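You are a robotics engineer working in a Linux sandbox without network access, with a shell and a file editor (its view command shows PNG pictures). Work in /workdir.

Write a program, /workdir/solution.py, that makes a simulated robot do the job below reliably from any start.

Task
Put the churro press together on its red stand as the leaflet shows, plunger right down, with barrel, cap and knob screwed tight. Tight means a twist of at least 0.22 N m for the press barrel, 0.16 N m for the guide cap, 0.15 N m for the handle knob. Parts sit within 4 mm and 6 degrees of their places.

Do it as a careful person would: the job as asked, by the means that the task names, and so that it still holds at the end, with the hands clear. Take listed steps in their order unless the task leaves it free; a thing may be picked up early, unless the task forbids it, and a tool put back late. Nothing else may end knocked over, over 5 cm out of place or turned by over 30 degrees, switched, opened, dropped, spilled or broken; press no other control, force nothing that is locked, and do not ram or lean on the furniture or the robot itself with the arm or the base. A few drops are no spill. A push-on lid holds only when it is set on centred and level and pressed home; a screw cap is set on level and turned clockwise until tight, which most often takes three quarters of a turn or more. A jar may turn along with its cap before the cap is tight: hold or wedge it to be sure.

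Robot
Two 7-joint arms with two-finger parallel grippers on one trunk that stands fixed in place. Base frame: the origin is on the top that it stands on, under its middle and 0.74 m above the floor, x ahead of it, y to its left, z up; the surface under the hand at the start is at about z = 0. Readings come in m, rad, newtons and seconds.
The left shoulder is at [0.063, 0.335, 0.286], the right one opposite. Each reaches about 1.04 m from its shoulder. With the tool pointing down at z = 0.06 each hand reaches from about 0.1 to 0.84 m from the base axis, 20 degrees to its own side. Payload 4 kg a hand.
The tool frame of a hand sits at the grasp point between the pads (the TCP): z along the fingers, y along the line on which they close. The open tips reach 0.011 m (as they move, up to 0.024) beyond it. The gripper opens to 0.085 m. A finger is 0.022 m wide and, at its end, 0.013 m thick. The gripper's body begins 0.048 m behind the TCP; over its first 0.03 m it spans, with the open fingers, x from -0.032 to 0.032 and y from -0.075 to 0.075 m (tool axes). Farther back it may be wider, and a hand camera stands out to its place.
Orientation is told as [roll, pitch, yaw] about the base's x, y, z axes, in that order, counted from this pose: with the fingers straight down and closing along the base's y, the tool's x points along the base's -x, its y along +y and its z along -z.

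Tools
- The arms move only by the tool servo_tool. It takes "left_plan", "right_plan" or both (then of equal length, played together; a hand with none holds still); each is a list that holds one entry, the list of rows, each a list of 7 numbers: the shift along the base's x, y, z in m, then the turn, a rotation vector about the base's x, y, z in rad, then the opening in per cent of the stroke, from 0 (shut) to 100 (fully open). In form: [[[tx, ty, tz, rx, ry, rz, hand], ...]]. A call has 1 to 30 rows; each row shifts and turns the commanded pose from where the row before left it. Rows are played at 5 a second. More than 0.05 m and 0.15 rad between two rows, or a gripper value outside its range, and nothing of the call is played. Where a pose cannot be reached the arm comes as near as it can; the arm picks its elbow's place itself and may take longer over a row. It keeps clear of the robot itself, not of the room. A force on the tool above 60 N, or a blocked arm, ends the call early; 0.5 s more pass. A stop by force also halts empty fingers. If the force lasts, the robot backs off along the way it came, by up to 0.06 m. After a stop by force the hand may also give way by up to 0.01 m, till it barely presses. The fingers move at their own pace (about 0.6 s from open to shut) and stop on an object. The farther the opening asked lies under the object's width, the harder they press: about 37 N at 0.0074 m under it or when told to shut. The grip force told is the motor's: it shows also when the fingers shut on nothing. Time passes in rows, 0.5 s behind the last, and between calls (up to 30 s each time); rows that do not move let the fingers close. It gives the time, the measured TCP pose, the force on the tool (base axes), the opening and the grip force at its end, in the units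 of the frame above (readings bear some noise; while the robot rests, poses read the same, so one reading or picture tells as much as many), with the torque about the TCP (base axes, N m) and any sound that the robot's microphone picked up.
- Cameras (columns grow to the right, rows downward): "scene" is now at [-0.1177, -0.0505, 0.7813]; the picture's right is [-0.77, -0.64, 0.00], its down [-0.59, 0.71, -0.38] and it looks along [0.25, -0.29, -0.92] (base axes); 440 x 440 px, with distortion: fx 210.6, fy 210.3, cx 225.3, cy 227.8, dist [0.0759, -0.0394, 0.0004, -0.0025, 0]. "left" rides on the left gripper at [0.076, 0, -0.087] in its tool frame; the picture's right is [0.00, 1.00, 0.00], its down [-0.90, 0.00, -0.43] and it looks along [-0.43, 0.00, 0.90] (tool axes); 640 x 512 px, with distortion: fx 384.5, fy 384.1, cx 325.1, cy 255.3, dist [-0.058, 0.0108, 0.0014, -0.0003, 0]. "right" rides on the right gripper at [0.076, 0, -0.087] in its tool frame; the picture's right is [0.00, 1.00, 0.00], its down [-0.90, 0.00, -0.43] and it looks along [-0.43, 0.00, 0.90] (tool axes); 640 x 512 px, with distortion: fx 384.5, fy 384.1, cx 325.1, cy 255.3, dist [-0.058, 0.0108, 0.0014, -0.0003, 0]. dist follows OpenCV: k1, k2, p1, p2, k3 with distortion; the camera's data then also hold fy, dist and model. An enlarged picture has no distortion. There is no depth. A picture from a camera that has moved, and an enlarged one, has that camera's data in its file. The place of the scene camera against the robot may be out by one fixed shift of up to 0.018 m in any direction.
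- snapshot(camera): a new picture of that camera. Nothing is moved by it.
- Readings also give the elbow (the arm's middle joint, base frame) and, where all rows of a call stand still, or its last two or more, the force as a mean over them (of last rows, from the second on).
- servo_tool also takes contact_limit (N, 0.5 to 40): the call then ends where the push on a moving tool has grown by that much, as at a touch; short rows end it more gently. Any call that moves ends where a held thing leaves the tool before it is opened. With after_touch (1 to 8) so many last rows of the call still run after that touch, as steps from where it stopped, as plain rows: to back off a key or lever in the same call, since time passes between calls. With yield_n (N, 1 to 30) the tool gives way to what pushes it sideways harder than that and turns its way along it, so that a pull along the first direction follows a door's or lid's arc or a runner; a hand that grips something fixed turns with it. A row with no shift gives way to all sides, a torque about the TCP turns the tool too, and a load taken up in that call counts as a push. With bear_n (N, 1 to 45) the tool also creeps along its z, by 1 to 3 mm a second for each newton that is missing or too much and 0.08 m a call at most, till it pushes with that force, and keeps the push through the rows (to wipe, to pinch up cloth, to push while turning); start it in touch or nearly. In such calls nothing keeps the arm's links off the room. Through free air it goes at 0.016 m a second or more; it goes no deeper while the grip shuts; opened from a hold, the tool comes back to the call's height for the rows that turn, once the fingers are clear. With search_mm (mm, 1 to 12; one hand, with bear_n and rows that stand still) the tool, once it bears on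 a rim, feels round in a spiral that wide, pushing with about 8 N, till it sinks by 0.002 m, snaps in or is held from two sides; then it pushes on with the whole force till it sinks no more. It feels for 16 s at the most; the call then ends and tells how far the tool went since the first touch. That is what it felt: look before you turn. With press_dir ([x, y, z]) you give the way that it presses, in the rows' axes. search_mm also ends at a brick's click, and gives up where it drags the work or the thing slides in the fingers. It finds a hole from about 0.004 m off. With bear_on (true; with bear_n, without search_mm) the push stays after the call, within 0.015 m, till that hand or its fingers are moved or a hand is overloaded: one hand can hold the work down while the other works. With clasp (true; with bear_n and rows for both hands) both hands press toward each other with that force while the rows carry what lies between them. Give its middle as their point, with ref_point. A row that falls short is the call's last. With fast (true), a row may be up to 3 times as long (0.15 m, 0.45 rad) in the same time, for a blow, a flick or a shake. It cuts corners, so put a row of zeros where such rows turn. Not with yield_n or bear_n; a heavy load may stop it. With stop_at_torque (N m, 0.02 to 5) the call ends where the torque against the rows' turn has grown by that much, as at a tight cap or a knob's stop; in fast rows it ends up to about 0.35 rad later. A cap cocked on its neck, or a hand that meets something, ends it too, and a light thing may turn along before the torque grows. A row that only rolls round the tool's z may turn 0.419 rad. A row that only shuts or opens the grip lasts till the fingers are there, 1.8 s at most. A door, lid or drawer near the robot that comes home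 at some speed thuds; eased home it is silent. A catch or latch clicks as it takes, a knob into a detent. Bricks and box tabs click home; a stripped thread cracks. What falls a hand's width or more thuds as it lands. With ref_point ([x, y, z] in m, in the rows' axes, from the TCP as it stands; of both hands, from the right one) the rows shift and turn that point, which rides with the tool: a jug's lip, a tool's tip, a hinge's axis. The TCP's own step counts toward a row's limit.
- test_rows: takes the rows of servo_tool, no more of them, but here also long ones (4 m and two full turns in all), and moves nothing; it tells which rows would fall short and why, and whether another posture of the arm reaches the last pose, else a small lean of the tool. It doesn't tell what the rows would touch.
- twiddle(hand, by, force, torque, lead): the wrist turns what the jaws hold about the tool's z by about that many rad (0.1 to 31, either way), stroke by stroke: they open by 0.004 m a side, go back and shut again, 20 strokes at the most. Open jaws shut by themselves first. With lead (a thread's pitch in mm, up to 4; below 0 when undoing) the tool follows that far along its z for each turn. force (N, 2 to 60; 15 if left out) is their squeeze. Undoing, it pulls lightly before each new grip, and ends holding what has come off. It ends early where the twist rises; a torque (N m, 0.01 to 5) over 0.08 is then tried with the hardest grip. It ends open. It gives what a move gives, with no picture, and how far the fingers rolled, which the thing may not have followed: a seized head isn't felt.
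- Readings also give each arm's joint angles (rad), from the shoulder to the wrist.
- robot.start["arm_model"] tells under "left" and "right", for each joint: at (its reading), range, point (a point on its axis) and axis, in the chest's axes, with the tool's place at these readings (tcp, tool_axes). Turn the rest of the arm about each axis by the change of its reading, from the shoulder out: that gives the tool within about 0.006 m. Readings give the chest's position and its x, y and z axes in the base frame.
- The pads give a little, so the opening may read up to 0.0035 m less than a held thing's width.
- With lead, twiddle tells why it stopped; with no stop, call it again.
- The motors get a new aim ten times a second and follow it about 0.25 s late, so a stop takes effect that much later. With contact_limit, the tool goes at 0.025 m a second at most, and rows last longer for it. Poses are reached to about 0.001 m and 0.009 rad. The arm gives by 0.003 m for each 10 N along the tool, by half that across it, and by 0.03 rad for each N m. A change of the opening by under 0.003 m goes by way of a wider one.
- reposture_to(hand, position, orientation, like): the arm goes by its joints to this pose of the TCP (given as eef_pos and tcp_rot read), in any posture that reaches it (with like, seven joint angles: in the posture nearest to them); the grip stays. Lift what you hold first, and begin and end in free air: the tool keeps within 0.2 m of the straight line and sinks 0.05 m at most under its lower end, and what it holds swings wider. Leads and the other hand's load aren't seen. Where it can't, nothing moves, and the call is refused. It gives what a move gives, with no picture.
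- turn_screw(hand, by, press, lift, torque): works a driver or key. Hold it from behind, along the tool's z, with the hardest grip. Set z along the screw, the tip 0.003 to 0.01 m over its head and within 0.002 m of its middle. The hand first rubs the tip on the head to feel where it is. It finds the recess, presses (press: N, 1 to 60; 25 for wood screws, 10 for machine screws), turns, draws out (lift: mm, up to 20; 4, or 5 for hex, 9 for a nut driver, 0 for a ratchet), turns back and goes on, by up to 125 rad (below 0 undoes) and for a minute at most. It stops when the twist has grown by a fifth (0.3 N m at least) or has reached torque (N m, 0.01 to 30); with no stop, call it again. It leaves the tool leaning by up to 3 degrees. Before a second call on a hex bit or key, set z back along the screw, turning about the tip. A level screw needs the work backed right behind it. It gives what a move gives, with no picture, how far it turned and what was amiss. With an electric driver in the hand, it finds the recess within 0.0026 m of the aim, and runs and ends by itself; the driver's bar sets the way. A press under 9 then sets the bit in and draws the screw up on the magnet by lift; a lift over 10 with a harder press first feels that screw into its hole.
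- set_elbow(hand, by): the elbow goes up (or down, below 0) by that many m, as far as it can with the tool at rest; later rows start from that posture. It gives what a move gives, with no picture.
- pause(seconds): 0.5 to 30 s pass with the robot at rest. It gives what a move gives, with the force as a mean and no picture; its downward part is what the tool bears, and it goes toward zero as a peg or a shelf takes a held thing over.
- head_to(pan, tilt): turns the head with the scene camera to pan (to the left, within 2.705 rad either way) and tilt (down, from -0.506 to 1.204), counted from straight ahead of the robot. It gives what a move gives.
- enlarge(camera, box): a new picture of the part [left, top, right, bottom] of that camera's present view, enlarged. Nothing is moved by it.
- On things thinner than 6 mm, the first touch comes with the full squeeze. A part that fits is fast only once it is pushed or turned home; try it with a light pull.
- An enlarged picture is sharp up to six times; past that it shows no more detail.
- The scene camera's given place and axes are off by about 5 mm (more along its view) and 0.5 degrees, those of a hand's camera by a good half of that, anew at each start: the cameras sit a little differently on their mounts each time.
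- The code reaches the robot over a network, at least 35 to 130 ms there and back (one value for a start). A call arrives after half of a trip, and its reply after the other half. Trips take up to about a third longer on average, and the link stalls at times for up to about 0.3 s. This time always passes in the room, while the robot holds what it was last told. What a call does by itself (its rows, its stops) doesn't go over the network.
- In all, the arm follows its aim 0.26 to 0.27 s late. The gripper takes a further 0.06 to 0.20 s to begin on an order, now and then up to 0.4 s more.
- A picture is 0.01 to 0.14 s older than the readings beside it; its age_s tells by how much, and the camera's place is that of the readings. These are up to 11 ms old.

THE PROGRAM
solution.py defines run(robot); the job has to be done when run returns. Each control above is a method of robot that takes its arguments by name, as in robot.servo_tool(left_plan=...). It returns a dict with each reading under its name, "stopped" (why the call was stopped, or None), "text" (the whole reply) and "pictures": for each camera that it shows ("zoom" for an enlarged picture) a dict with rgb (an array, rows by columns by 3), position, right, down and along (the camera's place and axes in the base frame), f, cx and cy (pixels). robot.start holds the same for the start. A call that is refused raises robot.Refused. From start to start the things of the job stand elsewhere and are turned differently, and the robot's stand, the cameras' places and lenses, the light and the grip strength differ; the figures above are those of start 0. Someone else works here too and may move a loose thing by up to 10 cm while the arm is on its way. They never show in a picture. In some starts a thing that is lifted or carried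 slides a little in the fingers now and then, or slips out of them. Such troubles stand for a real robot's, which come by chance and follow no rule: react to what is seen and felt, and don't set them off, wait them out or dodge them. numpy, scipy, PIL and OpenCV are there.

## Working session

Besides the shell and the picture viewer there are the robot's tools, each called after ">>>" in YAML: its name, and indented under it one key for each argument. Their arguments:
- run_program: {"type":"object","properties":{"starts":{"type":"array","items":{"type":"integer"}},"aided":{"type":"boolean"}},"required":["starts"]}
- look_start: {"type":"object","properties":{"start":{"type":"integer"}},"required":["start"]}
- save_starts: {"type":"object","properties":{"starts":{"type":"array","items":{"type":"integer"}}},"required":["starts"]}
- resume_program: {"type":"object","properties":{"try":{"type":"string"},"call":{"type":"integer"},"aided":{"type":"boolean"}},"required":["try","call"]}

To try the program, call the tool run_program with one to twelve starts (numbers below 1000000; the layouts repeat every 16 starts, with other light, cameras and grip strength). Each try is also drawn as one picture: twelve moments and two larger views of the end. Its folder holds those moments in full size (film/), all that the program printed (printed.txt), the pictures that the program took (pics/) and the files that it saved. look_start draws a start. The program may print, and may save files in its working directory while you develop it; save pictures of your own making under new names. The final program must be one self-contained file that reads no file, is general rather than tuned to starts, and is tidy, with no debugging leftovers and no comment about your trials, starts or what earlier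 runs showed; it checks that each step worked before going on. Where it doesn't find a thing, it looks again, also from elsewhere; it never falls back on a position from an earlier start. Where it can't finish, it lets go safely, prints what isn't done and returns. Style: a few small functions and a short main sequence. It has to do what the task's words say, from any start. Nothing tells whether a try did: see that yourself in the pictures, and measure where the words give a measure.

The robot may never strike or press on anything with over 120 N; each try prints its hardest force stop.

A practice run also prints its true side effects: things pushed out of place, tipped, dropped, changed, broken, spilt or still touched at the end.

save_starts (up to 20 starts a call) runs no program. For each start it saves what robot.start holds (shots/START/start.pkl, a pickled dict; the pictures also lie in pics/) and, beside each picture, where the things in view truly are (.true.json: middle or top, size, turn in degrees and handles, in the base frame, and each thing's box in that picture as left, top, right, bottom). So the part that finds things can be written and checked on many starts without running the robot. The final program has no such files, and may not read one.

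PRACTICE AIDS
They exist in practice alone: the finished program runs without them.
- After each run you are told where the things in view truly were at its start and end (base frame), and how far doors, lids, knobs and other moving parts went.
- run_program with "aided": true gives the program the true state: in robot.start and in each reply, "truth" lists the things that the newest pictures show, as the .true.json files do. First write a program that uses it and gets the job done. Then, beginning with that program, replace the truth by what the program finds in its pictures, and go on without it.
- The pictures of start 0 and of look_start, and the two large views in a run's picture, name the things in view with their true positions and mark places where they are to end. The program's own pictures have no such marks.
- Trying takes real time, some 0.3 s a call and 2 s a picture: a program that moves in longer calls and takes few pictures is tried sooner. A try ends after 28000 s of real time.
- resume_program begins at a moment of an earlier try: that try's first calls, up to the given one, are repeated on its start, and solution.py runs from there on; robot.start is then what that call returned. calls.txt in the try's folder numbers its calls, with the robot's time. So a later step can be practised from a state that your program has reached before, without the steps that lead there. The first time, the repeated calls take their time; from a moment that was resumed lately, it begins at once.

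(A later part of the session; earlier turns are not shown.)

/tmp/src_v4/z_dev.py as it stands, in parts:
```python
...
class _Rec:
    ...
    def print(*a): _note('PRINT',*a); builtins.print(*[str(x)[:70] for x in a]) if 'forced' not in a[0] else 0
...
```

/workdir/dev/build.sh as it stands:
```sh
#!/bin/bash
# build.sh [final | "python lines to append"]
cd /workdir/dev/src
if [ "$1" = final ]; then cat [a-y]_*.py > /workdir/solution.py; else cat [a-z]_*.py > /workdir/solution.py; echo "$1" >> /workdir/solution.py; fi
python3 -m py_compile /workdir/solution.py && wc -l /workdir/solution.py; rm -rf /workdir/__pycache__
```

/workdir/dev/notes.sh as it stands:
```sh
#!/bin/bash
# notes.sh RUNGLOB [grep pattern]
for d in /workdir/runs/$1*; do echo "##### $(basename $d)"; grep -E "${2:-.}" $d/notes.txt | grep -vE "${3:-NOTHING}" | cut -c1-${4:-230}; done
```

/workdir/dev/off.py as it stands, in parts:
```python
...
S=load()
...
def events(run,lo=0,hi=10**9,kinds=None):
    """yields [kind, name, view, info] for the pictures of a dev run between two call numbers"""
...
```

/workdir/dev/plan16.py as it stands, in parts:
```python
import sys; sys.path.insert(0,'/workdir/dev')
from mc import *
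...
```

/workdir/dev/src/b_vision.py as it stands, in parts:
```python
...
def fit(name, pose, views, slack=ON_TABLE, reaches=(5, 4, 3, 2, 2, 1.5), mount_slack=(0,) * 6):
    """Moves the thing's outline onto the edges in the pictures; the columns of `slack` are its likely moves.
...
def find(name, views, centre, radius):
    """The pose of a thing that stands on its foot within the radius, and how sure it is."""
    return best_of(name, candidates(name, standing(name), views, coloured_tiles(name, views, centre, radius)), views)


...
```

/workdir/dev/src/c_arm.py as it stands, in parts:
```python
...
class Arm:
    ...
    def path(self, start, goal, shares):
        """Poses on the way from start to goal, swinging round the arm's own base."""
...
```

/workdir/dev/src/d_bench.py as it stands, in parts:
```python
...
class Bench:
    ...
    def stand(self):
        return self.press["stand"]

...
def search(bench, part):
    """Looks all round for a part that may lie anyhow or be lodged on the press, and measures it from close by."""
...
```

```bash
cd /workdir; cat > dev/reg.py <<'EOF'
import sys; sys.path.insert(0,'/workdir/dev')
from off import *
np.set_printoptions(suppress=True,linewidth=200)
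for run in sys.argv[1:]:
    V=[]; line=run+' placed:'
    for kind,name,v,info in events(run):
        if kind=='look' and len(V)<6: V.append(v)
        if kind=='placed' and name in info['press']:
            pose=info['press'][name]
            f,s=S.fit(name,pose,[v],np.diag([0.0005, 0.0005, 0.003, 0.02, 0.02, 0.1]),(8,6,4,3,2,2)); line+=f' {name[:3]} {s[0]:.2f}'
    print(line); line='   find:'
    for name in S.LOOSE:
        p,s=S.find(name,V,V[0].stand[:3,3],0.4); line+=f' {name[:3]} {s:.2f} {np.round(p[:2,3]*1e3).astype(int)}'
    print(line)
EOF
export OMP_NUM_THREADS=1; ulimit -v 3000000; (timeout 550 python3 dev/reg.py 026_start12{4,5,6,7,8,9} > /tmp/o0) & (timeout 550 python3 dev/reg.py  026_start13{0,1,2,3,4,5} > /tmp/o1); wait; cat /tmp/o0 /tmp/o1;  (timeout 300 python3 dev/plan16.py | sed -E 's/r ?[0-9]+ l ?[0-9]+ t ?-? ?[0-9]+ //g' | head -20)
```

```text
026_start124 placed: noz 0.74 bar 0.65 bar 0.63 plu 0.48 cap 0.58 cap 0.57 han 0.70 kno 0.73 kno 0.71 han 0.72
   find: noz 0.60 [ 149 -723] bar 0.60 [  25 -653] plu 0.63 [   8 -508] cap 0.66 [ 265 -357] han 0.64 [ 330 -574] kno 0.60 [ 184 -414] res 0.67 [ 247 -690]
026_start125 placed: noz 0.72 bar 0.68 bar 0.64 plu 0.55 cap 0.65 cap 0.62 han 0.68 kno 0.68 kno 0.69 han 0.75
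   find: noz 0.57 [ 246 -802] bar 0.59 [  45 -667] plu 0.66 [  46 -425] cap 0.69 [ 283 -577] han 0.66 [ 261 -300] kno 0.68 [ 229 -411] res 0.67 [ 247 -689]
026_start126 placed: noz 0.72 bar 0.67 bar 0.68 plu 0.51 cap 0.62 cap 0.61 han 0.71 kno 0.55 kno 0.56 han 0.70
   find: noz 0.52 [  69 -229] bar 0.60 [ 103 -496] plu 0.57 [ 83 -99] cap 0.62 [ 306 -178] han 0.54 [ 354 -312] kno 0.62 [ 218 -144] res 0.67 [ 298 -440]
026_start127 placed: noz 0.76 bar 0.70 bar 0.68 plu 0.51 cap 0.65 cap 0.64 han 0.75 kno 0.59 kno 0.60 han 0.72
   find: noz 0.63 [ 316 -530] bar 0.58 [ 200 -459] plu 0.57 [  66 -130] cap 0.63 [ 334 -160] han 0.54 [296 -86] kno 0.64 [ 259 -147] res 0.70 [ 298 -440]
026_start128 placed: noz 0.76 bar 0.67 bar 0.67 plu 0.48 cap 0.64 cap 0.63 han 0.72 kno 0.60 kno 0.59 han 0.73
   find: noz 0.59 [ 187 -552] bar 0.63 [ 122 -450] plu 0.62 [172 -93] cap 0.65 [ 302 -164] han 0.67 [ 321 -341] kno 0.62 [208 -16] res 0.68 [ 297 -440]
026_start129 placed: noz 0.71 bar 0.66 bar 0.63 plu 0.31 cap 0.59 cap 0.57 han 0.72
   find: noz 0.66 [  46 -710] bar 0.58 [ 150 -718] plu 0.60 [  10 -473] cap 0.58 [ 316 -350] han 0.68 [ 203 -346] kno 0.61 [ 285 -538] res 0.63 [ 247 -689]
026_start130 placed: noz 0.76 bar 0.69 bar 0.67 plu 0.48 cap 0.62 cap 0.62 han 0.73 kno 0.59 kno 0.57 han 0.75
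   find: noz 0.61 [ 249 -553] bar 0.57 [ 166 -493] plu 0.60 [ 171 -119] cap 0.60 [ 295 -128] han 0.64 [ 340 -274] kno 0.52 [  56 -149] res 0.69 [ 299 -440]
026_start131 placed: noz 0.73 bar 0.67 bar 0.66 plu 0.51 cap 0.58 cap 0.59 han 0.68 kno 0.70 kno 0.69 han 0.72
   find: noz 0.64 [ 220 -768] bar 0.65 [  15 -642] plu 0.65 [  23 -462] cap 0.72 [ 156 -329] han 0.69 [ 282 -437] kno 0.65 [ 186 -436] res 0.69 [ 247 -690]
026_start132 placed: noz 0.70 bar 0.65 bar 0.62 plu 0.44 cap 0.56 cap 0.56 han 0.63 kno 0.68 kno 0.71 han 0.66
   find: noz 0.56 [ 139 -703] bar 0.57 [  36 -734] plu 0.59 [  24 -439] cap 0.63 [ 234 -375] han 0.55 [ 284 -548] kno 0.56 [ 108 -407] res 0.64 [ 247 -690]
026_start133 placed: noz 0.72 bar 0.68 bar 0.66 plu 0.43 cap 0.60 cap 0.60 han 0.67 kno 0.68 kno 0.69 han 0.69
   find: noz 0.63 [ 223 -779] bar 0.59 [   0 -719] plu 0.62 [ -14 -562] cap 0.67 [ 275 -298] han 0.51 [ 267 -446] kno 0.60 [ 137 -434] res 0.65 [ 248 -690]
026_start134 placed: noz 0.74 bar 0.68 bar 0.69 plu 0.50 cap 0.60 cap 0.60 han 0.74 kno 0.58 kno 0.56 han 0.72
   find: noz 0.51 [ 280 -481] bar 0.55 [ 175 -424] plu 0.58 [  77 -150] cap 0.63 [ 320 -199] han 0.59 [ 353 -405] kno 0.61 [ 222 -159] res 0.62 [ 278 -426]
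026_start135 placed: noz 0.72 bar 0.67 bar 0.67 plu 0.64 cap 0.66 cap 0.65 han 0.74 kno 0.64 kno 0.61 han 0.74
   find: noz 0.62 [ 179 -159] bar 0.61 [ 182 -391] plu 0.63 [  64 -226] cap 0.62 [ 299 -107] han 0.57 [ 313 -236] kno 0.54 [  90 -149] res 0.67 [ 298 -390]
 0 |noz c41 d-0.0 0000 |bar c50 d-0.0 0000 |plu c50 d-0.0 0000 |cap c50 d-0.0 0000 |han c18 d0.8 0000 |kno c48 d-0.0 0000 3.5
 1 |noz c17 d-0.0 0000 |bar c50 d-0.0 0000 |plu c27 d-0.0 0000 |cap c39 d-0.0 0000 |han c18 d0.8 0000 |kno c38 d-0.0 0000 2.9
 2 |noz c37 d-0.0 0000 |bar c50 d-0.0 0000 |plu c50 d-0.0 0000 |cap c46 d-0.0 0000 |han c18 d0.8 0000 |kno c48 d-0.0 0000 2.7
 3 |noz c19 d-0.0 0000 |bar c48 d-0.0 0000 |plu c50 d-0.0 0000 |cap c35 d-0.0 0000 |han c18 d0.8 0000 |kno c15 d-0.0 0000 2.2
 4 |noz c23 d-0.0 0000 |bar c50 d-0.0 0000 |plu c38 d-0.0 0000 |cap c50 d-0.0 0000 |han c14 d0.8 0000 |kno c14 d-0.0 0000 2.4
 5 |noz c30 d-0.0 0000 |bar c50 d-0.0 0000 |plu c50 d-0.0 0000 |cap c41 d-0.0 0000 |han c17 d0.8 0000 |kno c14 d0.8 0000 2.6
 6 |noz c14 d-0.0 0000 |bar c43 d-0.0 0000 |plu c50 d-0.0 0000 |cap c50 d-0.0 0000 |han c 7 d0.8 0000 |kno c37 d-0.0 0000 3.3
 7 |noz c15 d-0.0 0000 |bar c50 d-0.0 0000 |plu c37 d-0.0 0000 |cap c26 d-0.0 0000 |han c14 d0.8 0000 |kno c15 d-0.0 0000 3.0
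 8 |noz c 3 d-0.0 0000 |bar c50 d-0.0 0000 |plu c50 d-0.0 0000 |cap c50 d-0.0 0000 |han c18 d0.8 0000 |kno c49 d-0.0 0000 2.2
 9 |noz c26 d-0.0 0000 |bar c50 d-0.0 0000 |plu c39 d-0.0 0000 |cap c42 d-0.0 0000 |han c11 d0.8 0000 |kno c23 d-0.0 0000 2.5
10 |noz c40 d-0.0 0000 |bar c49 d-0.0 0000 |plu c36 d-0.0 0000 |cap c50 d-0.0 0000 |han c18 d0.8 0000 |kno c49 d-0.0 0000 2.5
11 |noz c50 d-0.0 0000 |bar c50 d-0.0 0000 |plu c16 d0.8 0000 |cap c50 d-0.0 0000 |han c18 d0.8 0000 |kno c20 d-0.0 0000 2.2
12 |noz c20 d-0.0 0000 |bar c50 d-0.0 0000 |plu c50 d-0.0 0000 |cap c50 d-0.0 0000 |han c18 d0.8 0000 |kno c18 d-0.0 0000 2.4
13 |noz c50 d-0.0 0000 |bar c50 d-0.0 0000 |plu c26 d-0.0 0000 |cap c34 d-0.0 0000 |han c18 d0.8 0000 |kno c33 d-0.0 0000 2.3
14 |noz c17 d-0.0 0000 |bar c50 d-0.0 0000 |plu c50 d-0.0 0000 |cap c35 d-0.0 0000 |han c18 d0.8 0000 |kno c49 d-0.0 0000 2.6
15 |noz c18 d-0.0 0000 |bar c50 d-0.0 0000 |plu c50 d-0.0 0000 |cap c20 d-0.0 0000 |han c16 d0.8 0000 |kno c49 d-0.0 0000 2.6
```

```bash
cd /workdir; dev/build.sh; for d in runs/026*; do grep -B1 -H "servo_tool.*left the tool" $d/notes.txt | cut -c1-200 | sed 's/runs.026_start//; s/.notes.txt//'; done
```

```text
1542 /workdir/solution.py
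124-  93    0.0 hold barrel moved [-0.3  0.4  0.4] [ 0.  -0.1 -0. ] sup [[0.62], [0.62]] w 0.0538 [  25.3 -653.4   -0.4] ax [-0.  -0.1] yaw 1 None
124:  94  153.3    . servo_tool {}  [  26.4 -654.8  171.1] F [0.4, 0.4, 0.2] w 0.0  ['stopped in row 6 (right hand): the held thing left the tool']
126-  77    0.0 hold barrel moved [-0.4 -0.6  0.6] [-0.2 -0.   0.1] sup [[0.06], [0.1]] w 0.0542 [ 103.9 -495.5   -0.5] ax [0.2 0. ] yaw 0 None
126:  78  143.9    . servo_tool {}  [ 104.5 -497.4  172.7] F [0.5, -0.2, 1.1] w 0.0001  ['stopped in row 6 (right hand): the held thing left the tool']
127- 155    0.0 hold plunger moved [0.1 0.1 0.5] [ 0.  -0.1 -0. ] sup [[0.6], [0.6]] w 0.012 [  66.4 -130.9   -0.5] ax [0.1 0.1] yaw 0 None
127: 156  290.6    . servo_tool {}  [  64.9 -129.   206.3] F [-0.1, 0.2, 0.0] w 0.0  ['stopped in row 6 (right hand): the held thing left the tool']
--
127- 209    0.0 hold plunger moved [0.1 0.  0.4] [ 0.2 -0.2 -0. ] sup [[0.6], [0.61]] w 0.012 [  65.9 -128.5   -0.4] ax [0.3 0.2] yaw -0 None
127: 212  400.8    . servo_tool {}  [ 141.  -160.5  304.5] F [0.8, -0.1, 1.0] w 0.0  ['heard: thud', 'stopped in row 10 (right hand): the held thing left the tool']
129- 383    0.0 hold handle moved [-0.5 -0.8  0.9] [ 0.2 -0.3 -0. ] sup [[0.58], [0.57]] w 0.0219 [ 202.9 -344.6   -0.6] ax [ 0.1 -0.3] yaw 149 None
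129: 384  750.2    . servo_tool {}  [ 206.7 -347.9   98.4] F [-0.5, -0.4, -0.7] w 0.0  ['stopped in row 6 (right hand): the held thing left the tool']
--
129- 484    0.0 hold knob moved [-0.1 -0.5  0.2] [ 0.   1.3 -0. ] sup [[0.21], [0.25]] w 0.0297 [ 285.9 -537.8   -0.2] ax [-0.9  0.8] yaw 0 None
129: 486  904.2    . servo_tool {}  [ 284.6 -538.9  222.6] F [0.1, -0.5, 0.1] w 0.0001  ['heard: thud, thud, thud, thud', 'stopped in row 9 (right hand): the held thing left th
131-  85    0.0 hold barrel moved [-1.   0.1  0.7] [ 0.1 -0.  -0. ] sup [[0.58], [0.58]] w 0.0534 [  15.1 -641.3   -0.5] ax [-0.1 -0. ] yaw 0 None
131:  86  137.4    . servo_tool {}  [  15.4 -643.2  171.5] F [-0.1, 0.4, -0.4] w 0.0  ['stopped in row 6 (right hand): the held thing left the tool']
--
131- 314    0.0 hold handle moved [-1.2  0.3  1.1] [ 0.2  0.3 -0. ] sup [[0.63], [0.63]] w 0.0221 [ 282.3 -435.2   -0.9] ax [-0.3  0.2] yaw 119 None
131: 317  593.3    . servo_tool {}  [ 232.9 -504.2  252. ] F [-0.8, 1.0, 0.6] w 0.0002  ['heard: thud', 'stopped in row 12 (right hand): the held thing left the tool']
135- 308    0.0 hold knob moved [ 0.3  0.4 -0.3] [-0.   0.6 -0. ] sup [[0.19], [0.12]] w 0.0302 [  91.4 -148.3    0.2] ax [-0.1 -0.5] yaw 0 None
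135: 310  554.1    . servo_tool {}  [  90.5 -145.5  220.8] F [0.3, -0.6, -0.6] w 0.0002  ['stopped in row 9 (right hand): the held thing left the tool']
```

>>> run_program:
  starts: [136,137,138,139,140,141,142,143,144,145,146,147]
  aided: false

```text
start 136: the program ran to its end; ended at 892 s after 402 calls; force stops 0; side effects: none; picture: runs/027_start136/film.png
truly, at the start (base frame, m): star nozzle middle [0.051, -0.233, 0.025], turned 135.0 degrees; plunger middle [0.116, -0.112, 0.083], turned -20.0 degrees; cross handle middle [0.344, -0.31, 0.01], turned 65.0 degrees; press barrel middle [0.188, -0.481, 0.058], turned 155.0 degrees; guide cap middle [0.298, -0.1, 0.015], turned -178.0 degrees; handle knob middle [0.217, -0.13, 0.015], turned -138.0 degrees; hopper middle [0.293, -0.74, 0.048], turned 90.0 degrees; nozzle rest middle [0.298, -0.44, 0.017], turned 90.0 degrees; lime mould middle [0.288, 0.067, 0.053], turned 90.0 degrees; mamey mould middle [0.288, 0.119, 0.053], turned 90.0 degrees; pineapple mould middle [0.208, 0.067, 0.053], turned 90.0 degrees; pineapple mould middle [0.288, 0.171, 0.053], turned 90.0 degrees; hibiscus mould middle [0.208, 0.119, 0.053], turned 90.0 degrees
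truly, at the end (base frame, m): plunger middle [0.208, -0.3, 0.189], turned 173.0 degrees; cross handle middle [0.208, -0.3, 0.253], turned -91.0 degrees; press barrel middle [0.208, -0.3, 0.147], turned 24.0 degrees; guide cap middle [0.208, -0.3, 0.212], turned -31.0 degrees; handle knob middle [0.208, -0.3, 0.277], turned -24.0 degrees; lime mould middle [0.288, 0.067, 0.053], turned 90.0 degrees; mamey mould middle [0.288, 0.119, 0.053], turned 90.0 degrees; pineapple mould middle [0.208, 0.067, 0.053], turned 90.0 degrees; hibiscus mould middle [0.208, 0.119, 0.053], turned 90.0 degrees; pineapple mould middle [0.288, 0.171, 0.053], turned 90.0 degrees; nozzle rest middle [0.298, -0.44, 0.017], turned 90.0 degrees; mamey mould middle [0.208, 0.171, 0.053], turned 90.0 degrees; mould holder middle [0.248, 0.145, 0.016], turned 90.0 degrees; hibiscus mould middle [0.288, 0.223, 0.053], turned 90.0 degrees; lime mould middle [0.208, 0.223, 0.053], turned 90.0 degrees; leaflet middle [-0.139, -0.338, 0.133], turned 101.0 degrees

start 137: the program ran to its end; ended at 911 s after 417 calls; force stops 0; side effects: none; picture: runs/027_start137/film.png
truly, at the start (base frame, m): star nozzle middle [0.098, -0.636, 0.025], turned 85.0 degrees; plunger middle [0.167, -0.326, 0.083], turned -69.0 degrees; cross handle middle [0.288, -0.609, 0.01], turned 13.0 degrees; press barrel middle [0.12, -0.734, 0.058], turned 157.0 degrees; guide cap middle [0.283, -0.448, 0.015], turned -38.0 degrees; handle knob middle [0.124, -0.396, 0.015], turned -101.0 degrees; hibiscus mould middle [0.238, -0.027, 0.053], turned 90.0 degrees; pineapple mould middle [0.238, -0.079, 0.053], turned 90.0 degrees; mamey mould middle [0.238, -0.131, 0.053], turned 90.0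 degrees; nozzle rest middle [0.248, -0.69, 0.017], turned 90.0 degrees; leaflet middle [-0.143, -0.468, 0.133], turned 102.0 degrees; lime mould middle [0.238, -0.183, 0.053], turned 90.0 degrees
truly, at the end (base frame, m): cross handle middle [0.158, -0.549, 0.253], turned -92.0 degrees; press barrel middle [0.158, -0.55, 0.147], turned -21.0 degrees; guide cap middle [0.158, -0.55, 0.212], turned 107.0 degrees; handle knob middle [0.158, -0.549, 0.277], turned 10.0 degrees; lime mould middle [0.238, -0.183, 0.053], turned 90.0 degrees; mamey mould middle [0.238, -0.131, 0.053], turned 90.0 degrees; pineapple mould middle [0.158, -0.183, 0.053], turned 90.0 degrees; hibiscus mould middle [0.158, -0.131, 0.053], turned 90.0 degrees; pineapple mould middle [0.238, -0.079, 0.053], turned 90.0 degrees; mamey mould middle [0.158, -0.079, 0.053], turned 90.0 degrees; mould holder middle [0.198, -0.105, 0.016], turned 90.0 degrees; nozzle rest middle [0.248, -0.69, 0.017], turned 90.0 degrees; hibiscus mould middle [0.238, -0.027, 0.053], turned 90.0 degrees; lime mould middle [0.158, -0.027, 0.053], turned 90.0 degrees; leaflet middle [-0.143, -0.468, 0.133], turned 102.0 degrees
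handle: the fingers are 0 mm apart, so the handle is not held properly

start 138: the program ran to its end; ended at 944 s after 436 calls; force stops 0; side effects: none; picture: runs/027_start138/film.png
truly, at the start (base frame, m): star nozzle middle [0.338, -0.323, 0.025], turned -159.0 degrees; plunger middle [0.052, -0.217, 0.083], turned -37.0 degrees; cross handle middle [0.277, -0.035, 0.01], turned 9.0 degrees; guide cap middle [0.338, -0.18, 0.015], turned 46.0 degrees; handle knob middle [0.236, -0.103, 0.015], turned 86.0 degrees; lime mould middle [0.288, 0.067, 0.053], turned 90.0 degrees; nozzle rest middle [0.298, -0.44, 0.017], turned 90.0 degrees; mamey mould middle [0.288, 0.119, 0.053], turned 90.0 degrees; hopper middle [0.293, -0.74, 0.048], turned 90.0 degrees; pineapple mould middle [0.208, 0.067, 0.053], turned 90.0 degrees; pineapple mould middle [0.288, 0.171, 0.053], turned 90.0 degrees; hibiscus mould middle [0.208, 0.119, 0.053], turned 90.0 degrees; mould holder middle [0.248, 0.145, 0.016], turned 90.0 degrees; hibiscus mould middle [0.288, 0.223, 0.053], turned 90.0 degrees; mamey mould middle [0.208, 0.171, 0.053], turned 90.0 degrees
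truly, at the end (base frame, m): star nozzle middle [0.208, -0.301, 0.082], turned -154.0 degrees; plunger middle [0.207, -0.3, 0.189], turned 82.0 degrees; cross handle middle [0.207, -0.3, 0.253], turned -92.0 degrees; press barrel middle [0.208, -0.3, 0.147], turned 12.0 degrees; guide cap middle [0.208, -0.3, 0.212], turned -148.0 degrees; handle knob middle [0.207, -0.3, 0.277], turned -172.0 degrees; lime mould middle [0.288, 0.067, 0.053], turned 90.0 degrees; mamey mould middle [0.288, 0.119, 0.053], turned 90.0 degrees; pineapple mould middle [0.208, 0.067, 0.053], turned 90.0 degrees; hibiscus mould middle [0.208, 0.119, 0.053], turned 90.0 degrees; pineapple mould middle [0.288, 0.171, 0.053], turned 90.0 degrees; nozzle rest middle [0.298, -0.44, 0.017], turned 90.0 degrees; mould holder middle [0.248, 0.145, 0.016], turned 90.0 degrees; mamey mould middle [0.208, 0.171, 0.053], turned 90.0 degrees; hibiscus mould middle [0.288, 0.223, 0.053], turned 90.0 degrees; lime mould middle [0.208, 0.223, 0.053], turned 90.0 degrees

start 139: the program ran to its end; ended at 1219 s after 576 calls; force stops 0; side effects: none; picture: runs/027_start139/film.png
truly, at the start (base frame, m): star nozzle middle [0.267, -0.798, 0.025], turned 87.0 degrees; plunger middle [-0.01, -0.41, 0.083], turned 52.0 degrees; cross handle middle [0.313, -0.532, 0.01], turned 85.0 degrees; press barrel middle [0.049, -0.689, 0.058], turned 35.0 degrees; guide cap middle [0.21, -0.289, 0.015], turned -166.0 degrees; handle knob middle [0.257, -0.479, 0.015], turned 27.0 degrees; hibiscus mould middle [0.238, -0.027, 0.053], turned 90.0 degrees; pineapple mould middle [0.238, -0.079, 0.053], turned 90.0 degrees; mamey mould middle [0.238, -0.131, 0.053], turned 90.0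 degrees; nozzle rest middle [0.248, -0.69, 0.017], turned 90.0 degrees; lime mould middle [0.238, -0.183, 0.053], turned 90.0 degrees; lime mould middle [0.158, -0.027, 0.053], turned 90.0 degrees; mamey mould middle [0.158, -0.079, 0.053], turned 90.0 degrees; mould holder middle [0.198, -0.105, 0.016], turned 90.0 degrees; hibiscus mould middle [0.158, -0.131, 0.053], turned 90.0 degrees
truly, at the end (base frame, m): cross handle middle [0.157, -0.55, 0.253], turned 89.0 degrees; press barrel middle [0.158, -0.55, 0.147], turned -137.0 degrees; guide cap middle [0.158, -0.55, 0.212], turned -21.0 degrees; handle knob middle [0.157, -0.55, 0.277], turned 140.0 degrees; lime mould middle [0.238, -0.183, 0.053], turned 90.0 degrees; mamey mould middle [0.238, -0.131, 0.053], turned 90.0 degrees; pineapple mould middle [0.158, -0.183, 0.053], turned 90.0 degrees; hibiscus mould middle [0.158, -0.131, 0.053], turned 90.0 degrees; pineapple mould middle [0.238, -0.079, 0.053], turned 90.0 degrees; nozzle rest middle [0.248, -0.69, 0.017], turned 90.0 degrees; mamey mould middle [0.158, -0.079, 0.053], turned 90.0 degrees; mould holder middle [0.198, -0.105, 0.016], turned 90.0 degrees; hibiscus mould middle [0.238, -0.027, 0.053], turned 90.0 degrees; lime mould middle [0.158, -0.027, 0.053], turned 90.0 degrees; leaflet middle [-0.2, -0.448, 0.133], turned 90.0 degrees
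nozzle: the fingers are 0 mm apart, so the nozzle is not held properly
nozzle: a move was stopped: stopped in row 6 (right hand): the held th
nozzle: a move was stopped: stopped in row 14 (right hand): the held t
cap: a move was stopped: stopped in row 6 (right hand): the held thing

start 140: the program ran to its end; ended at 887 s after 388 calls; force stops 0; side effects: none; picture: runs/027_start140/film.png
truly, at the start (base frame, m): star nozzle middle [0.149, -0.723, 0.025], turned 166.0 degrees; plunger middle [0.008, -0.508, 0.083], turned 168.0 degrees; cross handle middle [0.331, -0.574, 0.01], turned -103.0 degrees; press barrel middle [0.026, -0.653, 0.058], turned -148.0 degrees; guide cap middle [0.266, -0.357, 0.015], turned 43.0 degrees; handle knob middle [0.185, -0.414, 0.015], turned 152.0 degrees; hibiscus mould middle [0.238, -0.027, 0.053], turned 90.0 degrees; pineapple mould middle [0.238, -0.079, 0.053], turned 90.0 degrees; mamey mould middle [0.238, -0.131, 0.053], turned 90.0 degrees; lime mould middle [0.238, -0.183, 0.053], turned 90.0 degrees; nozzle rest middle [0.248, -0.69, 0.017], turned 90.0 degrees; lime mould middle [0.158, -0.027, 0.053], turned 90.0 degrees; mamey mould middle [0.158, -0.079, 0.053], turned 90.0 degrees
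truly, at the end (base frame, m): cross handle middle [0.157, -0.55, 0.253], turned -91.0 degrees; press barrel middle [0.158, -0.55, 0.147], turned 47.0 degrees; guide cap middle [0.158, -0.55, 0.212], turned 164.0 degrees; handle knob middle [0.157, -0.55, 0.277], turned -88.0 degrees; lime mould middle [0.238, -0.183, 0.053], turned 90.0 degrees; mamey mould middle [0.238, -0.131, 0.053], turned 90.0 degrees; pineapple mould middle [0.158, -0.183, 0.053], turned 90.0 degrees; hibiscus mould middle [0.158, -0.131, 0.053], turned 90.0 degrees; pineapple mould middle [0.238, -0.079, 0.053], turned 90.0 degrees; mamey mould middle [0.158, -0.079, 0.053], turned 90.0 degrees; mould holder middle [0.198, -0.105, 0.016], turned 90.0 degrees; nozzle rest middle [0.248, -0.69, 0.017], turned 90.0 degrees; hibiscus mould middle [0.238, -0.027, 0.053], turned 90.0 degrees; lime mould middle [0.158, -0.027, 0.053], turned 90.0 degrees; leaflet middle [-0.2, -0.527, 0.133], turned 98.0 degrees

start 141: the program ran to its end; ended at 902 s after 420 calls; force stops 0; side effects: none; picture: runs/027_start141/film.png
truly, at the start (base frame, m): star nozzle middle [0.247, -0.804, 0.025], turned -58.0 degrees; plunger middle [0.046, -0.426, 0.083], turned -45.0 degrees; cross handle middle [0.262, -0.301, 0.01], turned 56.0 degrees; press barrel middle [0.045, -0.668, 0.058], turned 68.0 degrees; guide cap middle [0.284, -0.578, 0.015], turned 99.0 degrees; handle knob middle [0.229, -0.412, 0.015], turned 58.0 degrees; pineapple mould middle [0.238, -0.079, 0.053], turned 90.0 degrees; leaflet middle [-0.138, -0.531, 0.133], turned 100.0 degrees; hibiscus mould middle [0.238, -0.027, 0.053], turned 90.0 degrees; mamey mould middle [0.238, -0.131, 0.053],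 turned 90.0 degrees; lime mould middle [0.238, -0.183, 0.053], turned 90.0 degrees; nozzle rest middle [0.248, -0.69, 0.017], turned 90.0 degrees; mamey mould middle [0.158, -0.079, 0.053], turned 90.0 degrees; lime mould middle [0.158, -0.027, 0.053], turned 90.0 degrees; hibiscus mould middle [0.158, -0.131, 0.053], turned 90.0 degrees; mould holder middle [0.198, -0.105, 0.016], turned 90.0 degrees
truly, at the end (base frame, m): cross handle middle [0.157, -0.55, 0.253], turned -91.0 degrees; press barrel middle [0.158, -0.55, 0.147], turned -69.0 degrees; guide cap middle [0.158, -0.55, 0.212], turned -100.0 degrees; handle knob middle [0.157, -0.55, 0.277], turned 175.0 degrees; lime mould middle [0.238, -0.183, 0.053], turned 90.0 degrees; mamey mould middle [0.238, -0.131, 0.053], turned 90.0 degrees; pineapple mould middle [0.158, -0.183, 0.053], turned 90.0 degrees; hibiscus mould middle [0.158, -0.131, 0.053], turned 90.0 degrees; pineapple mould middle [0.238, -0.079, 0.053], turned 90.0 degrees; nozzle rest middle [0.248, -0.69, 0.017], turned 90.0 degrees; mamey mould middle [0.158, -0.079, 0.053], turned 90.0 degrees; mould holder middle [0.198, -0.105, 0.016], turned 90.0 degrees; hibiscus mould middle [0.238, -0.027, 0.053], turned 90.0 degrees; leaflet middle [-0.138, -0.531, 0.133], turned 100.0 degrees; lime mould middle [0.158, -0.027, 0.053], turned 90.0 degrees

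start 142: the program ran to its end; ended at 991 s after 456 calls; force stops 0; side effects: none; picture: runs/027_start142/film.png
truly, at the start (base frame, m): star nozzle middle [0.069, -0.229, 0.025], turned 107.0 degrees; plunger middle [0.083, -0.099, 0.083], turned 18.0 degrees; cross handle middle [0.354, -0.312, 0.01], turned 106.0 degrees; press barrel middle [0.103, -0.496, 0.058], turned 124.0 degrees; guide cap middle [0.305, -0.178, 0.015], turned -85.0 degrees; handle knob middle [0.218, -0.144, 0.015], turned -166.0 degrees; nozzle rest middle [0.298, -0.44, 0.017], turned 90.0 degrees; lime mould middle [0.288, 0.067, 0.053], turned 90.0 degrees; mamey mould middle [0.288, 0.119, 0.053], turned 90.0 degrees; pineapple mould middle [0.288, 0.171, 0.053], turned 90.0 degrees; hopper middle [0.293, -0.74, 0.048], turned 90.0 degrees; pineapple mould middle [0.208, 0.067, 0.053], turned 90.0 degrees; hibiscus mould middle [0.288, 0.223, 0.053], turned 90.0 degrees; hibiscus mould middle [0.208, 0.119, 0.053], turned 90.0 degrees; mould holder middle [0.248, 0.145, 0.016], turned 90.0 degrees
truly, at the end (base frame, m): plunger middle [0.207, -0.3, 0.189], turned 173.0 degrees; cross handle middle [0.207, -0.3, 0.253], turned 89.0 degrees; press barrel middle [0.208, -0.3, 0.147], turned 18.0 degrees; guide cap middle [0.208, -0.3, 0.212], turned 87.0 degrees; handle knob middle [0.207, -0.3, 0.277], turned -52.0 degrees; lime mould middle [0.288, 0.067, 0.053], turned 90.0 degrees; mamey mould middle [0.288, 0.119, 0.053], turned 90.0 degrees; pineapple mould middle [0.208, 0.067, 0.053], turned 90.0 degrees; hibiscus mould middle [0.208, 0.119, 0.053], turned 90.0 degrees; pineapple mould middle [0.288, 0.171, 0.053], turned 90.0 degrees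; nozzle rest middle [0.298, -0.44, 0.017], turned 90.0 degrees; mamey mould middle [0.208, 0.171, 0.053], turned 90.0 degrees; mould holder middle [0.248, 0.145, 0.016], turned 90.0 degrees; hibiscus mould middle [0.288, 0.223, 0.053], turned 90.0 degrees; lime mould middle [0.208, 0.223, 0.053], turned 90.0 degrees
nozzle: a move was stopped: stopped in row 6 (right hand): the held th

start 143: the program ran to its end; ended at 917 s after 437 calls; force stops 0; side effects: none; picture: runs/027_start143/film.png
truly, at the start (base frame, m): star nozzle middle [0.316, -0.53, 0.025], turned -118.0 degrees; plunger middle [0.066, -0.13, 0.083], turned -135.0 degrees; cross handle middle [0.296, -0.085, 0.01], turned -7.0 degrees; press barrel middle [0.2, -0.458, 0.058], turned -110.0 degrees; guide cap middle [0.335, -0.159, 0.015], turned -1.0 degrees; handle knob middle [0.259, -0.147, 0.015], turned -38.0 degrees; nozzle rest middle [0.298, -0.44, 0.017], turned 90.0 degrees; lime mould middle [0.288, 0.067, 0.053], turned 90.0 degrees; mamey mould middle [0.288, 0.119, 0.053], turned 90.0 degrees; pineapple mould middle [0.288, 0.171, 0.053], turned 90.0 degrees; hopper middle [0.293, -0.74, 0.048], turned 90.0 degrees; pineapple mould middle [0.208, 0.067, 0.053], turned 90.0 degrees; hibiscus mould middle [0.208, 0.119, 0.053], turned 90.0 degrees; hibiscus mould middle [0.288, 0.223, 0.053], turned 90.0 degrees; mould holder middle [0.248, 0.145, 0.016], turned 90.0 degrees
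truly, at the end (base frame, m): plunger middle [0.207, -0.3, 0.189], turned -8.0 degrees; cross handle middle [0.207, -0.3, 0.253], turned -92.0 degrees; press barrel middle [0.208, -0.3, 0.148], turned 113.0 degrees; guide cap middle [0.208, -0.3, 0.212], turned 175.0 degrees; handle knob middle [0.207, -0.3, 0.277], turned 88.0 degrees; lime mould middle [0.288, 0.067, 0.053], turned 90.0 degrees; mamey mould middle [0.288, 0.119, 0.053], turned 90.0 degrees; pineapple mould middle [0.208, 0.067, 0.053], turned 90.0 degrees; hibiscus mould middle [0.208, 0.119, 0.053], turned 90.0 degrees; pineapple mould middle [0.288, 0.171, 0.053], turned 90.0 degrees; nozzle rest middle [0.298, -0.44, 0.017], turned 90.0 degrees; mamey mould middle [0.208, 0.171, 0.053], turned 90.0 degrees; mould holder middle [0.248, 0.145, 0.016], turned 90.0 degrees; hibiscus mould middle [0.288, 0.223, 0.053], turned 90.0 degrees; lime mould middle [0.208, 0.223, 0.053], turned 90.0 degrees; leaflet middle [-0.154, -0.368, 0.133], turned 89.0 degrees
cap: the fingers are 0 mm apart, so the cap is not held properly

start 144: the program ran to its end; ended at 902 s after 410 calls; force stops 0; side effects: none; picture: runs/027_start144/film.png
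truly, at the start (base frame, m): star nozzle middle [0.187, -0.552, 0.025], turned -80.0 degrees; plunger middle [0.173, -0.093, 0.083], turned -79.0 degrees; cross handle middle [0.322, -0.342, 0.01], turned 139.0 degrees; press barrel middle [0.122, -0.45, 0.058], turned 87.0 degrees; guide cap middle [0.303, -0.164, 0.015], turned 110.0 degrees; handle knob middle [0.209, -0.016, 0.015], turned -11.0 degrees; hopper middle [0.293, -0.74, 0.048], turned 90.0 degrees; lime mould middle [0.288, 0.067, 0.053], turned 90.0 degrees; mamey mould middle [0.288, 0.119, 0.053], turned 90.0 degrees; nozzle rest middle [0.298, -0.44, 0.017], turned 90.0 degrees; pineapple mould middle [0.288, 0.171, 0.053], turned 90.0 degrees; pineapple mould middle [0.208, 0.067, 0.053], turned 90.0 degrees; hibiscus mould middle [0.208, 0.119, 0.053], turned 90.0 degrees; hibiscus mould middle [0.288, 0.223, 0.053], turned 90.0 degrees
truly, at the end (base frame, m): plunger middle [0.207, -0.3, 0.189], turned 81.0 degrees; cross handle middle [0.207, -0.3, 0.253], turned 88.0 degrees; press barrel middle [0.208, -0.3, 0.147], turned -31.0 degrees; guide cap middle [0.208, -0.3, 0.212], turned -90.0 degrees; handle knob middle [0.207, -0.3, 0.277], turned -126.0 degrees; lime mould middle [0.288, 0.067, 0.053], turned 90.0 degrees; mamey mould middle [0.288, 0.119, 0.053], turned 90.0 degrees; pineapple mould middle [0.208, 0.067, 0.053], turned 90.0 degrees; hibiscus mould middle [0.208, 0.119, 0.053], turned 90.0 degrees; pineapple mould middle [0.288, 0.171, 0.053], turned 90.0 degrees; nozzle rest middle [0.298, -0.44, 0.017], turned 90.0 degrees; mamey mould middle [0.208, 0.171, 0.053], turned 90.0 degrees; mould holder middle [0.248, 0.145, 0.016], turned 90.0 degrees; hibiscus mould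 middle [0.288, 0.223, 0.053], turned 90.0 degrees; lime mould middle [0.208, 0.223, 0.053], turned 90.0 degrees; leaflet middle [-0.153, -0.354, 0.133], turned 95.0 degrees

start 145: the program ran to its end; ended at 926 s after 422 calls; force stops 0; side effects: none; picture: runs/027_start145/film.png
truly, at the start (base frame, m): star nozzle middle [0.046, -0.711, 0.025], turned -167.0 degrees; plunger middle [0.01, -0.474, 0.083], turned -127.0 degrees; cross handle middle [0.202, -0.346, 0.01], turned 149.0 degrees; press barrel middle [0.15, -0.719, 0.058], turned -167.0 degrees; guide cap middle [0.316, -0.351, 0.015], turned 2.0 degrees; handle knob middle [0.285, -0.539, 0.015], turned 19.0 degrees; nozzle rest middle [0.248, -0.69, 0.017], turned 90.0 degrees; pineapple mould middle [0.238, -0.079, 0.053], turned 90.0 degrees; hibiscus mould middle [0.238, -0.027, 0.053], turned 90.0 degrees; mamey mould middle [0.238, -0.131, 0.053], turned 90.0 degrees; lime mould middle [0.238, -0.183, 0.053], turned 90.0 degrees; mamey mould middle [0.158, -0.079, 0.053], turned 90.0 degrees; lime mould middle [0.158, -0.027, 0.053], turned 90.0 degrees
truly, at the end (base frame, m): cross handle middle [0.157, -0.55, 0.253], turned 90.0 degrees; press barrel middle [0.158, -0.55, 0.147], turned 8.0 degrees; guide cap middle [0.158, -0.55, 0.212], turned 137.0 degrees; handle knob middle [0.157, -0.55, 0.277], turned 148.0 degrees; lime mould middle [0.238, -0.183, 0.053], turned 90.0 degrees; mamey mould middle [0.238, -0.131, 0.053], turned 90.0 degrees; pineapple mould middle [0.158, -0.183, 0.053], turned 90.0 degrees; hibiscus mould middle [0.158, -0.131, 0.053], turned 90.0 degrees; pineapple mould middle [0.238, -0.079, 0.053], turned 90.0 degrees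; mamey mould middle [0.158, -0.079, 0.053], turned 90.0 degrees; nozzle rest middle [0.248, -0.69, 0.017], turned 90.0 degrees; mould holder middle [0.198, -0.105, 0.016], turned 90.0 degrees; hibiscus mould middle [0.238, -0.027, 0.053], turned 90.0 degrees; lime mould middle [0.158, -0.027, 0.053], turned 90.0 degrees; leaflet middle [-0.175, -0.557, 0.133], turned 79.0 degrees
cap: the hand touched something on its way down to the cap

start 146: the program ran to its end; ended at 910 s after 423 calls; force stops 0; side effects: none; picture: runs/027_start146/film.png
truly, at the start (base frame, m): star nozzle middle [0.248, -0.553, 0.025], turned -5.0 degrees; plunger middle [0.17, -0.119, 0.083], turned -136.0 degrees; cross handle middle [0.339, -0.274, 0.01], turned -59.0 degrees; guide cap middle [0.295, -0.128, 0.015], turned 80.0 degrees; handle knob middle [0.055, -0.149, 0.015], turned 161.0 degrees; nozzle rest middle [0.298, -0.44, 0.017], turned 90.0 degrees; hopper middle [0.293, -0.74, 0.048], turned 90.0 degrees; lime mould middle [0.288, 0.067, 0.053], turned 90.0 degrees; mamey mould middle [0.288, 0.119, 0.053], turned 90.0 degrees; pineapple mould middle [0.288, 0.171, 0.053], turned 90.0 degrees; pineapple mould middle [0.208, 0.067, 0.053], turned 90.0 degrees; hibiscus mould middle [0.208, 0.119, 0.053], turned 90.0 degrees; hibiscus mould middle [0.288, 0.223, 0.053], turned 90.0 degrees
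truly, at the end (base frame, m): plunger middle [0.207, -0.3, 0.189], turned 82.0 degrees; cross handle middle [0.207, -0.3, 0.253], turned -92.0 degrees; press barrel middle [0.208, -0.3, 0.147], turned -11.0 degrees; guide cap middle [0.208, -0.3, 0.212], turned -120.0 degrees; handle knob middle [0.207, -0.3, 0.277], turned -107.0 degrees; lime mould middle [0.288, 0.067, 0.053], turned 90.0 degrees; mamey mould middle [0.288, 0.119, 0.053], turned 90.0 degrees; pineapple mould middle [0.208, 0.067, 0.053], turned 90.0 degrees; hibiscus mould middle [0.208, 0.119, 0.053], turned 90.0 degrees; pineapple mould middle [0.288, 0.171, 0.053], turned 90.0 degrees; mamey mould middle [0.208, 0.171, 0.053], turned 90.0 degrees; mould holder middle [0.248, 0.145, 0.016], turned 90.0 degrees; nozzle rest middle [0.298, -0.44, 0.017], turned 90.0 degrees; hibiscus mould middle [0.288, 0.223, 0.053], turned 90.0 degrees; lime mould middle [0.208, 0.223, 0.053], turned 90.0 degrees; leaflet middle [-0.131, -0.365, 0.133], turned 89.0 degrees

start 147: the program ran to its end; ended at 881 s after 404 calls; force stops 0; side effects: none; picture: runs/027_start147/film.png
truly, at the start (base frame, m): star nozzle middle [0.221, -0.768, 0.025], turned -19.0 degrees; plunger middle [0.023, -0.462, 0.083], turned 166.0 degrees; cross handle middle [0.283, -0.436, 0.01], turned -61.0 degrees; press barrel middle [0.015, -0.642, 0.058], turned 72.0 degrees; guide cap middle [0.156, -0.329, 0.015], turned -11.0 degrees; handle knob middle [0.187, -0.436, 0.015], turned -46.0 degrees; nozzle rest middle [0.248, -0.69, 0.017], turned 90.0 degrees; hopper middle [0.243, -0.99, 0.048], turned 90.0 degrees; leaflet middle [-0.168, -0.565, 0.133], turned 95.0 degrees; pineapple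 mould middle [0.238, -0.079, 0.053], turned 90.0 degrees; hibiscus mould middle [0.238, -0.027, 0.053], turned 90.0 degrees; mamey mould middle [0.238, -0.131, 0.053], turned 90.0 degrees; lime mould middle [0.238, -0.183, 0.053], turned 90.0 degrees; mamey mould middle [0.158, -0.079, 0.053], turned 90.0 degrees; lime mould middle [0.158, -0.027, 0.053], turned 90.0 degrees; hibiscus mould middle [0.158, -0.131, 0.053], turned 90.0 degrees
truly, at the end (base frame, m): cross handle middle [0.158, -0.55, 0.253], turned -92.0 degrees; press barrel middle [0.158, -0.55, 0.147], turned -119.0 degrees; guide cap middle [0.158, -0.55, 0.212], turned 104.0 degrees; handle knob middle [0.158, -0.55, 0.277], turned 4.0 degrees; lime mould middle [0.238, -0.183, 0.053], turned 90.0 degrees; mamey mould middle [0.238, -0.131, 0.053], turned 90.0 degrees; pineapple mould middle [0.158, -0.183, 0.053], turned 90.0 degrees; hibiscus mould middle [0.158, -0.131, 0.053], turned 90.0 degrees; pineapple mould middle [0.238, -0.079, 0.053], turned 90.0 degrees; nozzle rest middle [0.248, -0.69, 0.017], turned 90.0 degrees; mamey mould middle [0.158, -0.079, 0.053], turned 90.0 degrees; mould holder middle [0.198, -0.105, 0.016], turned 90.0 degrees; hibiscus mould middle [0.238, -0.027, 0.053], turned 90.0 degrees; lime mould middle [0.158, -0.027, 0.053], turned 90.0 degrees; leaflet middle [-0.168, -0.565, 0.133], turned 95.0 degrees
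```

```bash
cd /workdir; dev/notes.sh 027 'PRINT|search|== turn|no direct|REFUSED|heard|lower .* False|caught False|placed .* False' NOTHING 220 | head -90; grep -h "twiddle" runs/027_start136/notes.txt | grep -v "None" | cut -c1-330; echo; grep -h "screwed" runs/027*/notes.txt | awk '{a[$4]=a[$4]" "$5} END{for(k in a) print k, a[k]}'; grep -h "hold " runs/027*/notes.txt | python3 -c "
import sys,re
for l in sys.stdin:
    m=re.search(r'moved \[(.*?)\] \[(.*?)\]',l); a=[abs(float(x)) for x in m[1].split()]; b=[abs(float(x)) for x in m[2].split()]
    if max(a)>2.5 or max(b)>2.5: print(l[:190].rstrip())"
```

```text
##### 027_start136
 278    0.0 lower handle False [ 207.1 -299.5  260. ] ax [ 0.5 -0.2] yaw 57 off [-0.5  0.2]
##### 027_start137
 264  528.1 PRINT handle: the fingers are 0 mm apart, so the handle is not held properly
 297    0.0 lower handle False [ 157.8 -550.1  260.1] ax [-0.2  0.2] yaw -20 off [-0.6 -0.6]
##### 027_start138
##### 027_start139
  42   95.7 PRINT nozzle: the fingers are 0 mm apart, so the nozzle is not held properly
  59  116.7 PRINT nozzle: a move was stopped: stopped in row 6 (right hand): the held thing left the tool; the commanded pose is now the measured one
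  69    0.0 placed nozzle False [0.22]  None
 100    0.0 search nozzle [ 182.8 -811.2    0. ] ax [0. 0.] yaw -0 tilt 0 mid [ 183. -811.   24.] None
 115  214.2    . servo_tool {}  [ 173.  -612.6  189.5] F [0.4, 0.8, 1.0] w 0.0  ['heard: thud', 'stopped in row 14 (right hand): the held thing left the tool']
 115  214.2 PRINT nozzle: a move was stopped: stopped in row 14 (right hand): the held thing left the tool; the commanded pose is now the measured one
 125    0.0 placed nozzle False [0.23]  None
 156    0.0 search nozzle [ 196.3 -696.2    1.3] ax [-7.1  0.1] yaw -12 tilt 7 mid [ 193. -696.   26.] None
 317  599.3 PRINT cap: a move was stopped: stopped in row 6 (right hand): the held thing left the tool; the commanded pose is now the measured one
 328    0.0 placed cap False [0.08]  None
 358    0.0 search cap [ 172.9 -288.     0. ] ax [0. 0.] yaw 0 tilt 0 mid [ 173. -288.   14.] None
 457    0.0 lower handle False [ 157.4 -549.   259.8] ax [-0.2  0.2] yaw 160 off [-0.1  0.4]
##### 027_start140
##### 027_start141
 294    0.0 lower handle False [ 157.3 -549.5  258.6] ax [-0.1 -0.1] yaw -20 off [-0.2  0.4]
##### 027_start142
  47  102.5 PRINT nozzle: a move was stopped: stopped in row 6 (right hand): the held thing left the tool; the commanded pose is now the measured one
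  57    0.0 placed nozzle False [0.26]  None
  85    0.0 search nozzle [  71.6 -230.     0. ] ax [0. 0.] yaw 0 tilt 0 mid [  72. -230.   24.] None
 326    0.0 lower handle False [ 208.6 -300.3  259.6] ax [0.  0.2] yaw -123 off [0.6 0.3]
##### 027_start143
 199  364.0 PRINT cap: the fingers are 0 mm apart, so the cap is not held properly
##### 027_start144
 286    0.0 lower handle False [ 208.7 -300.1  258.4] ax [0.6 1.1] yaw -123 off [0.2 0.1]
##### 027_start145
 188  364.4 PRINT cap: the hand touched something on its way down to the cap
 294    0.0 lower handle False [ 157.8 -551.2  260.2] ax [-0.  0.] yaw 159 off [ 0.7 -0.8]
##### 027_start146
 290    0.0 lower handle False [ 207.9 -300.6  260.2] ax [-0.   0.1] yaw -122 off [-0.3 -0.8]
##### 027_start147
 282    0.0 lower handle False [ 158.3 -548.5  259.5] ax [-0.2 -0.1] yaw 160 off [-0.2  1.1]
 140  284.9    . twiddle {} 0.367 [ 208.1 -300.2  190. ] F [-0.4, 0.2, 0.6] w 0.0677 the twist at the wrist rose to the torque asked for []
 237  498.1    . twiddle {} 0.017 [ 208.2 -299.1  233.7] F [0.5, 0.8, -0.9] w 0.0551 the twist at the wrist rose to the torque asked for []
 415  880.5    . twiddle {} 0.017 [ 207.3 -299.6  295.2] F [-0.9, 0.5, -0.4] w 0.0441 the twist at the wrist rose to the torque asked for []

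barrel  16.0 15.8 15.8 15.8 15.8 15.8 15.8 16.0 15.8 15.8 15.8 16.0
cap  15.6 15.6 15.6 15.6 15.6 15.6 15.6 15.8 15.6 15.6 15.6 15.6
knob  41.6 41.8 41.7 41.8 41.1 41.9 41.7 41.8 41.8 41.9 41.7 41.9
 448    0.0 hold handle moved [ 0.2 -0.6  3.1] [ 0.2  1.6 -0.2] sup [[0.23], [0.19]] w 0.0221 [ 157.9 -549.2  292.7] ax [-1.5  0.3] yaw 160 None
```

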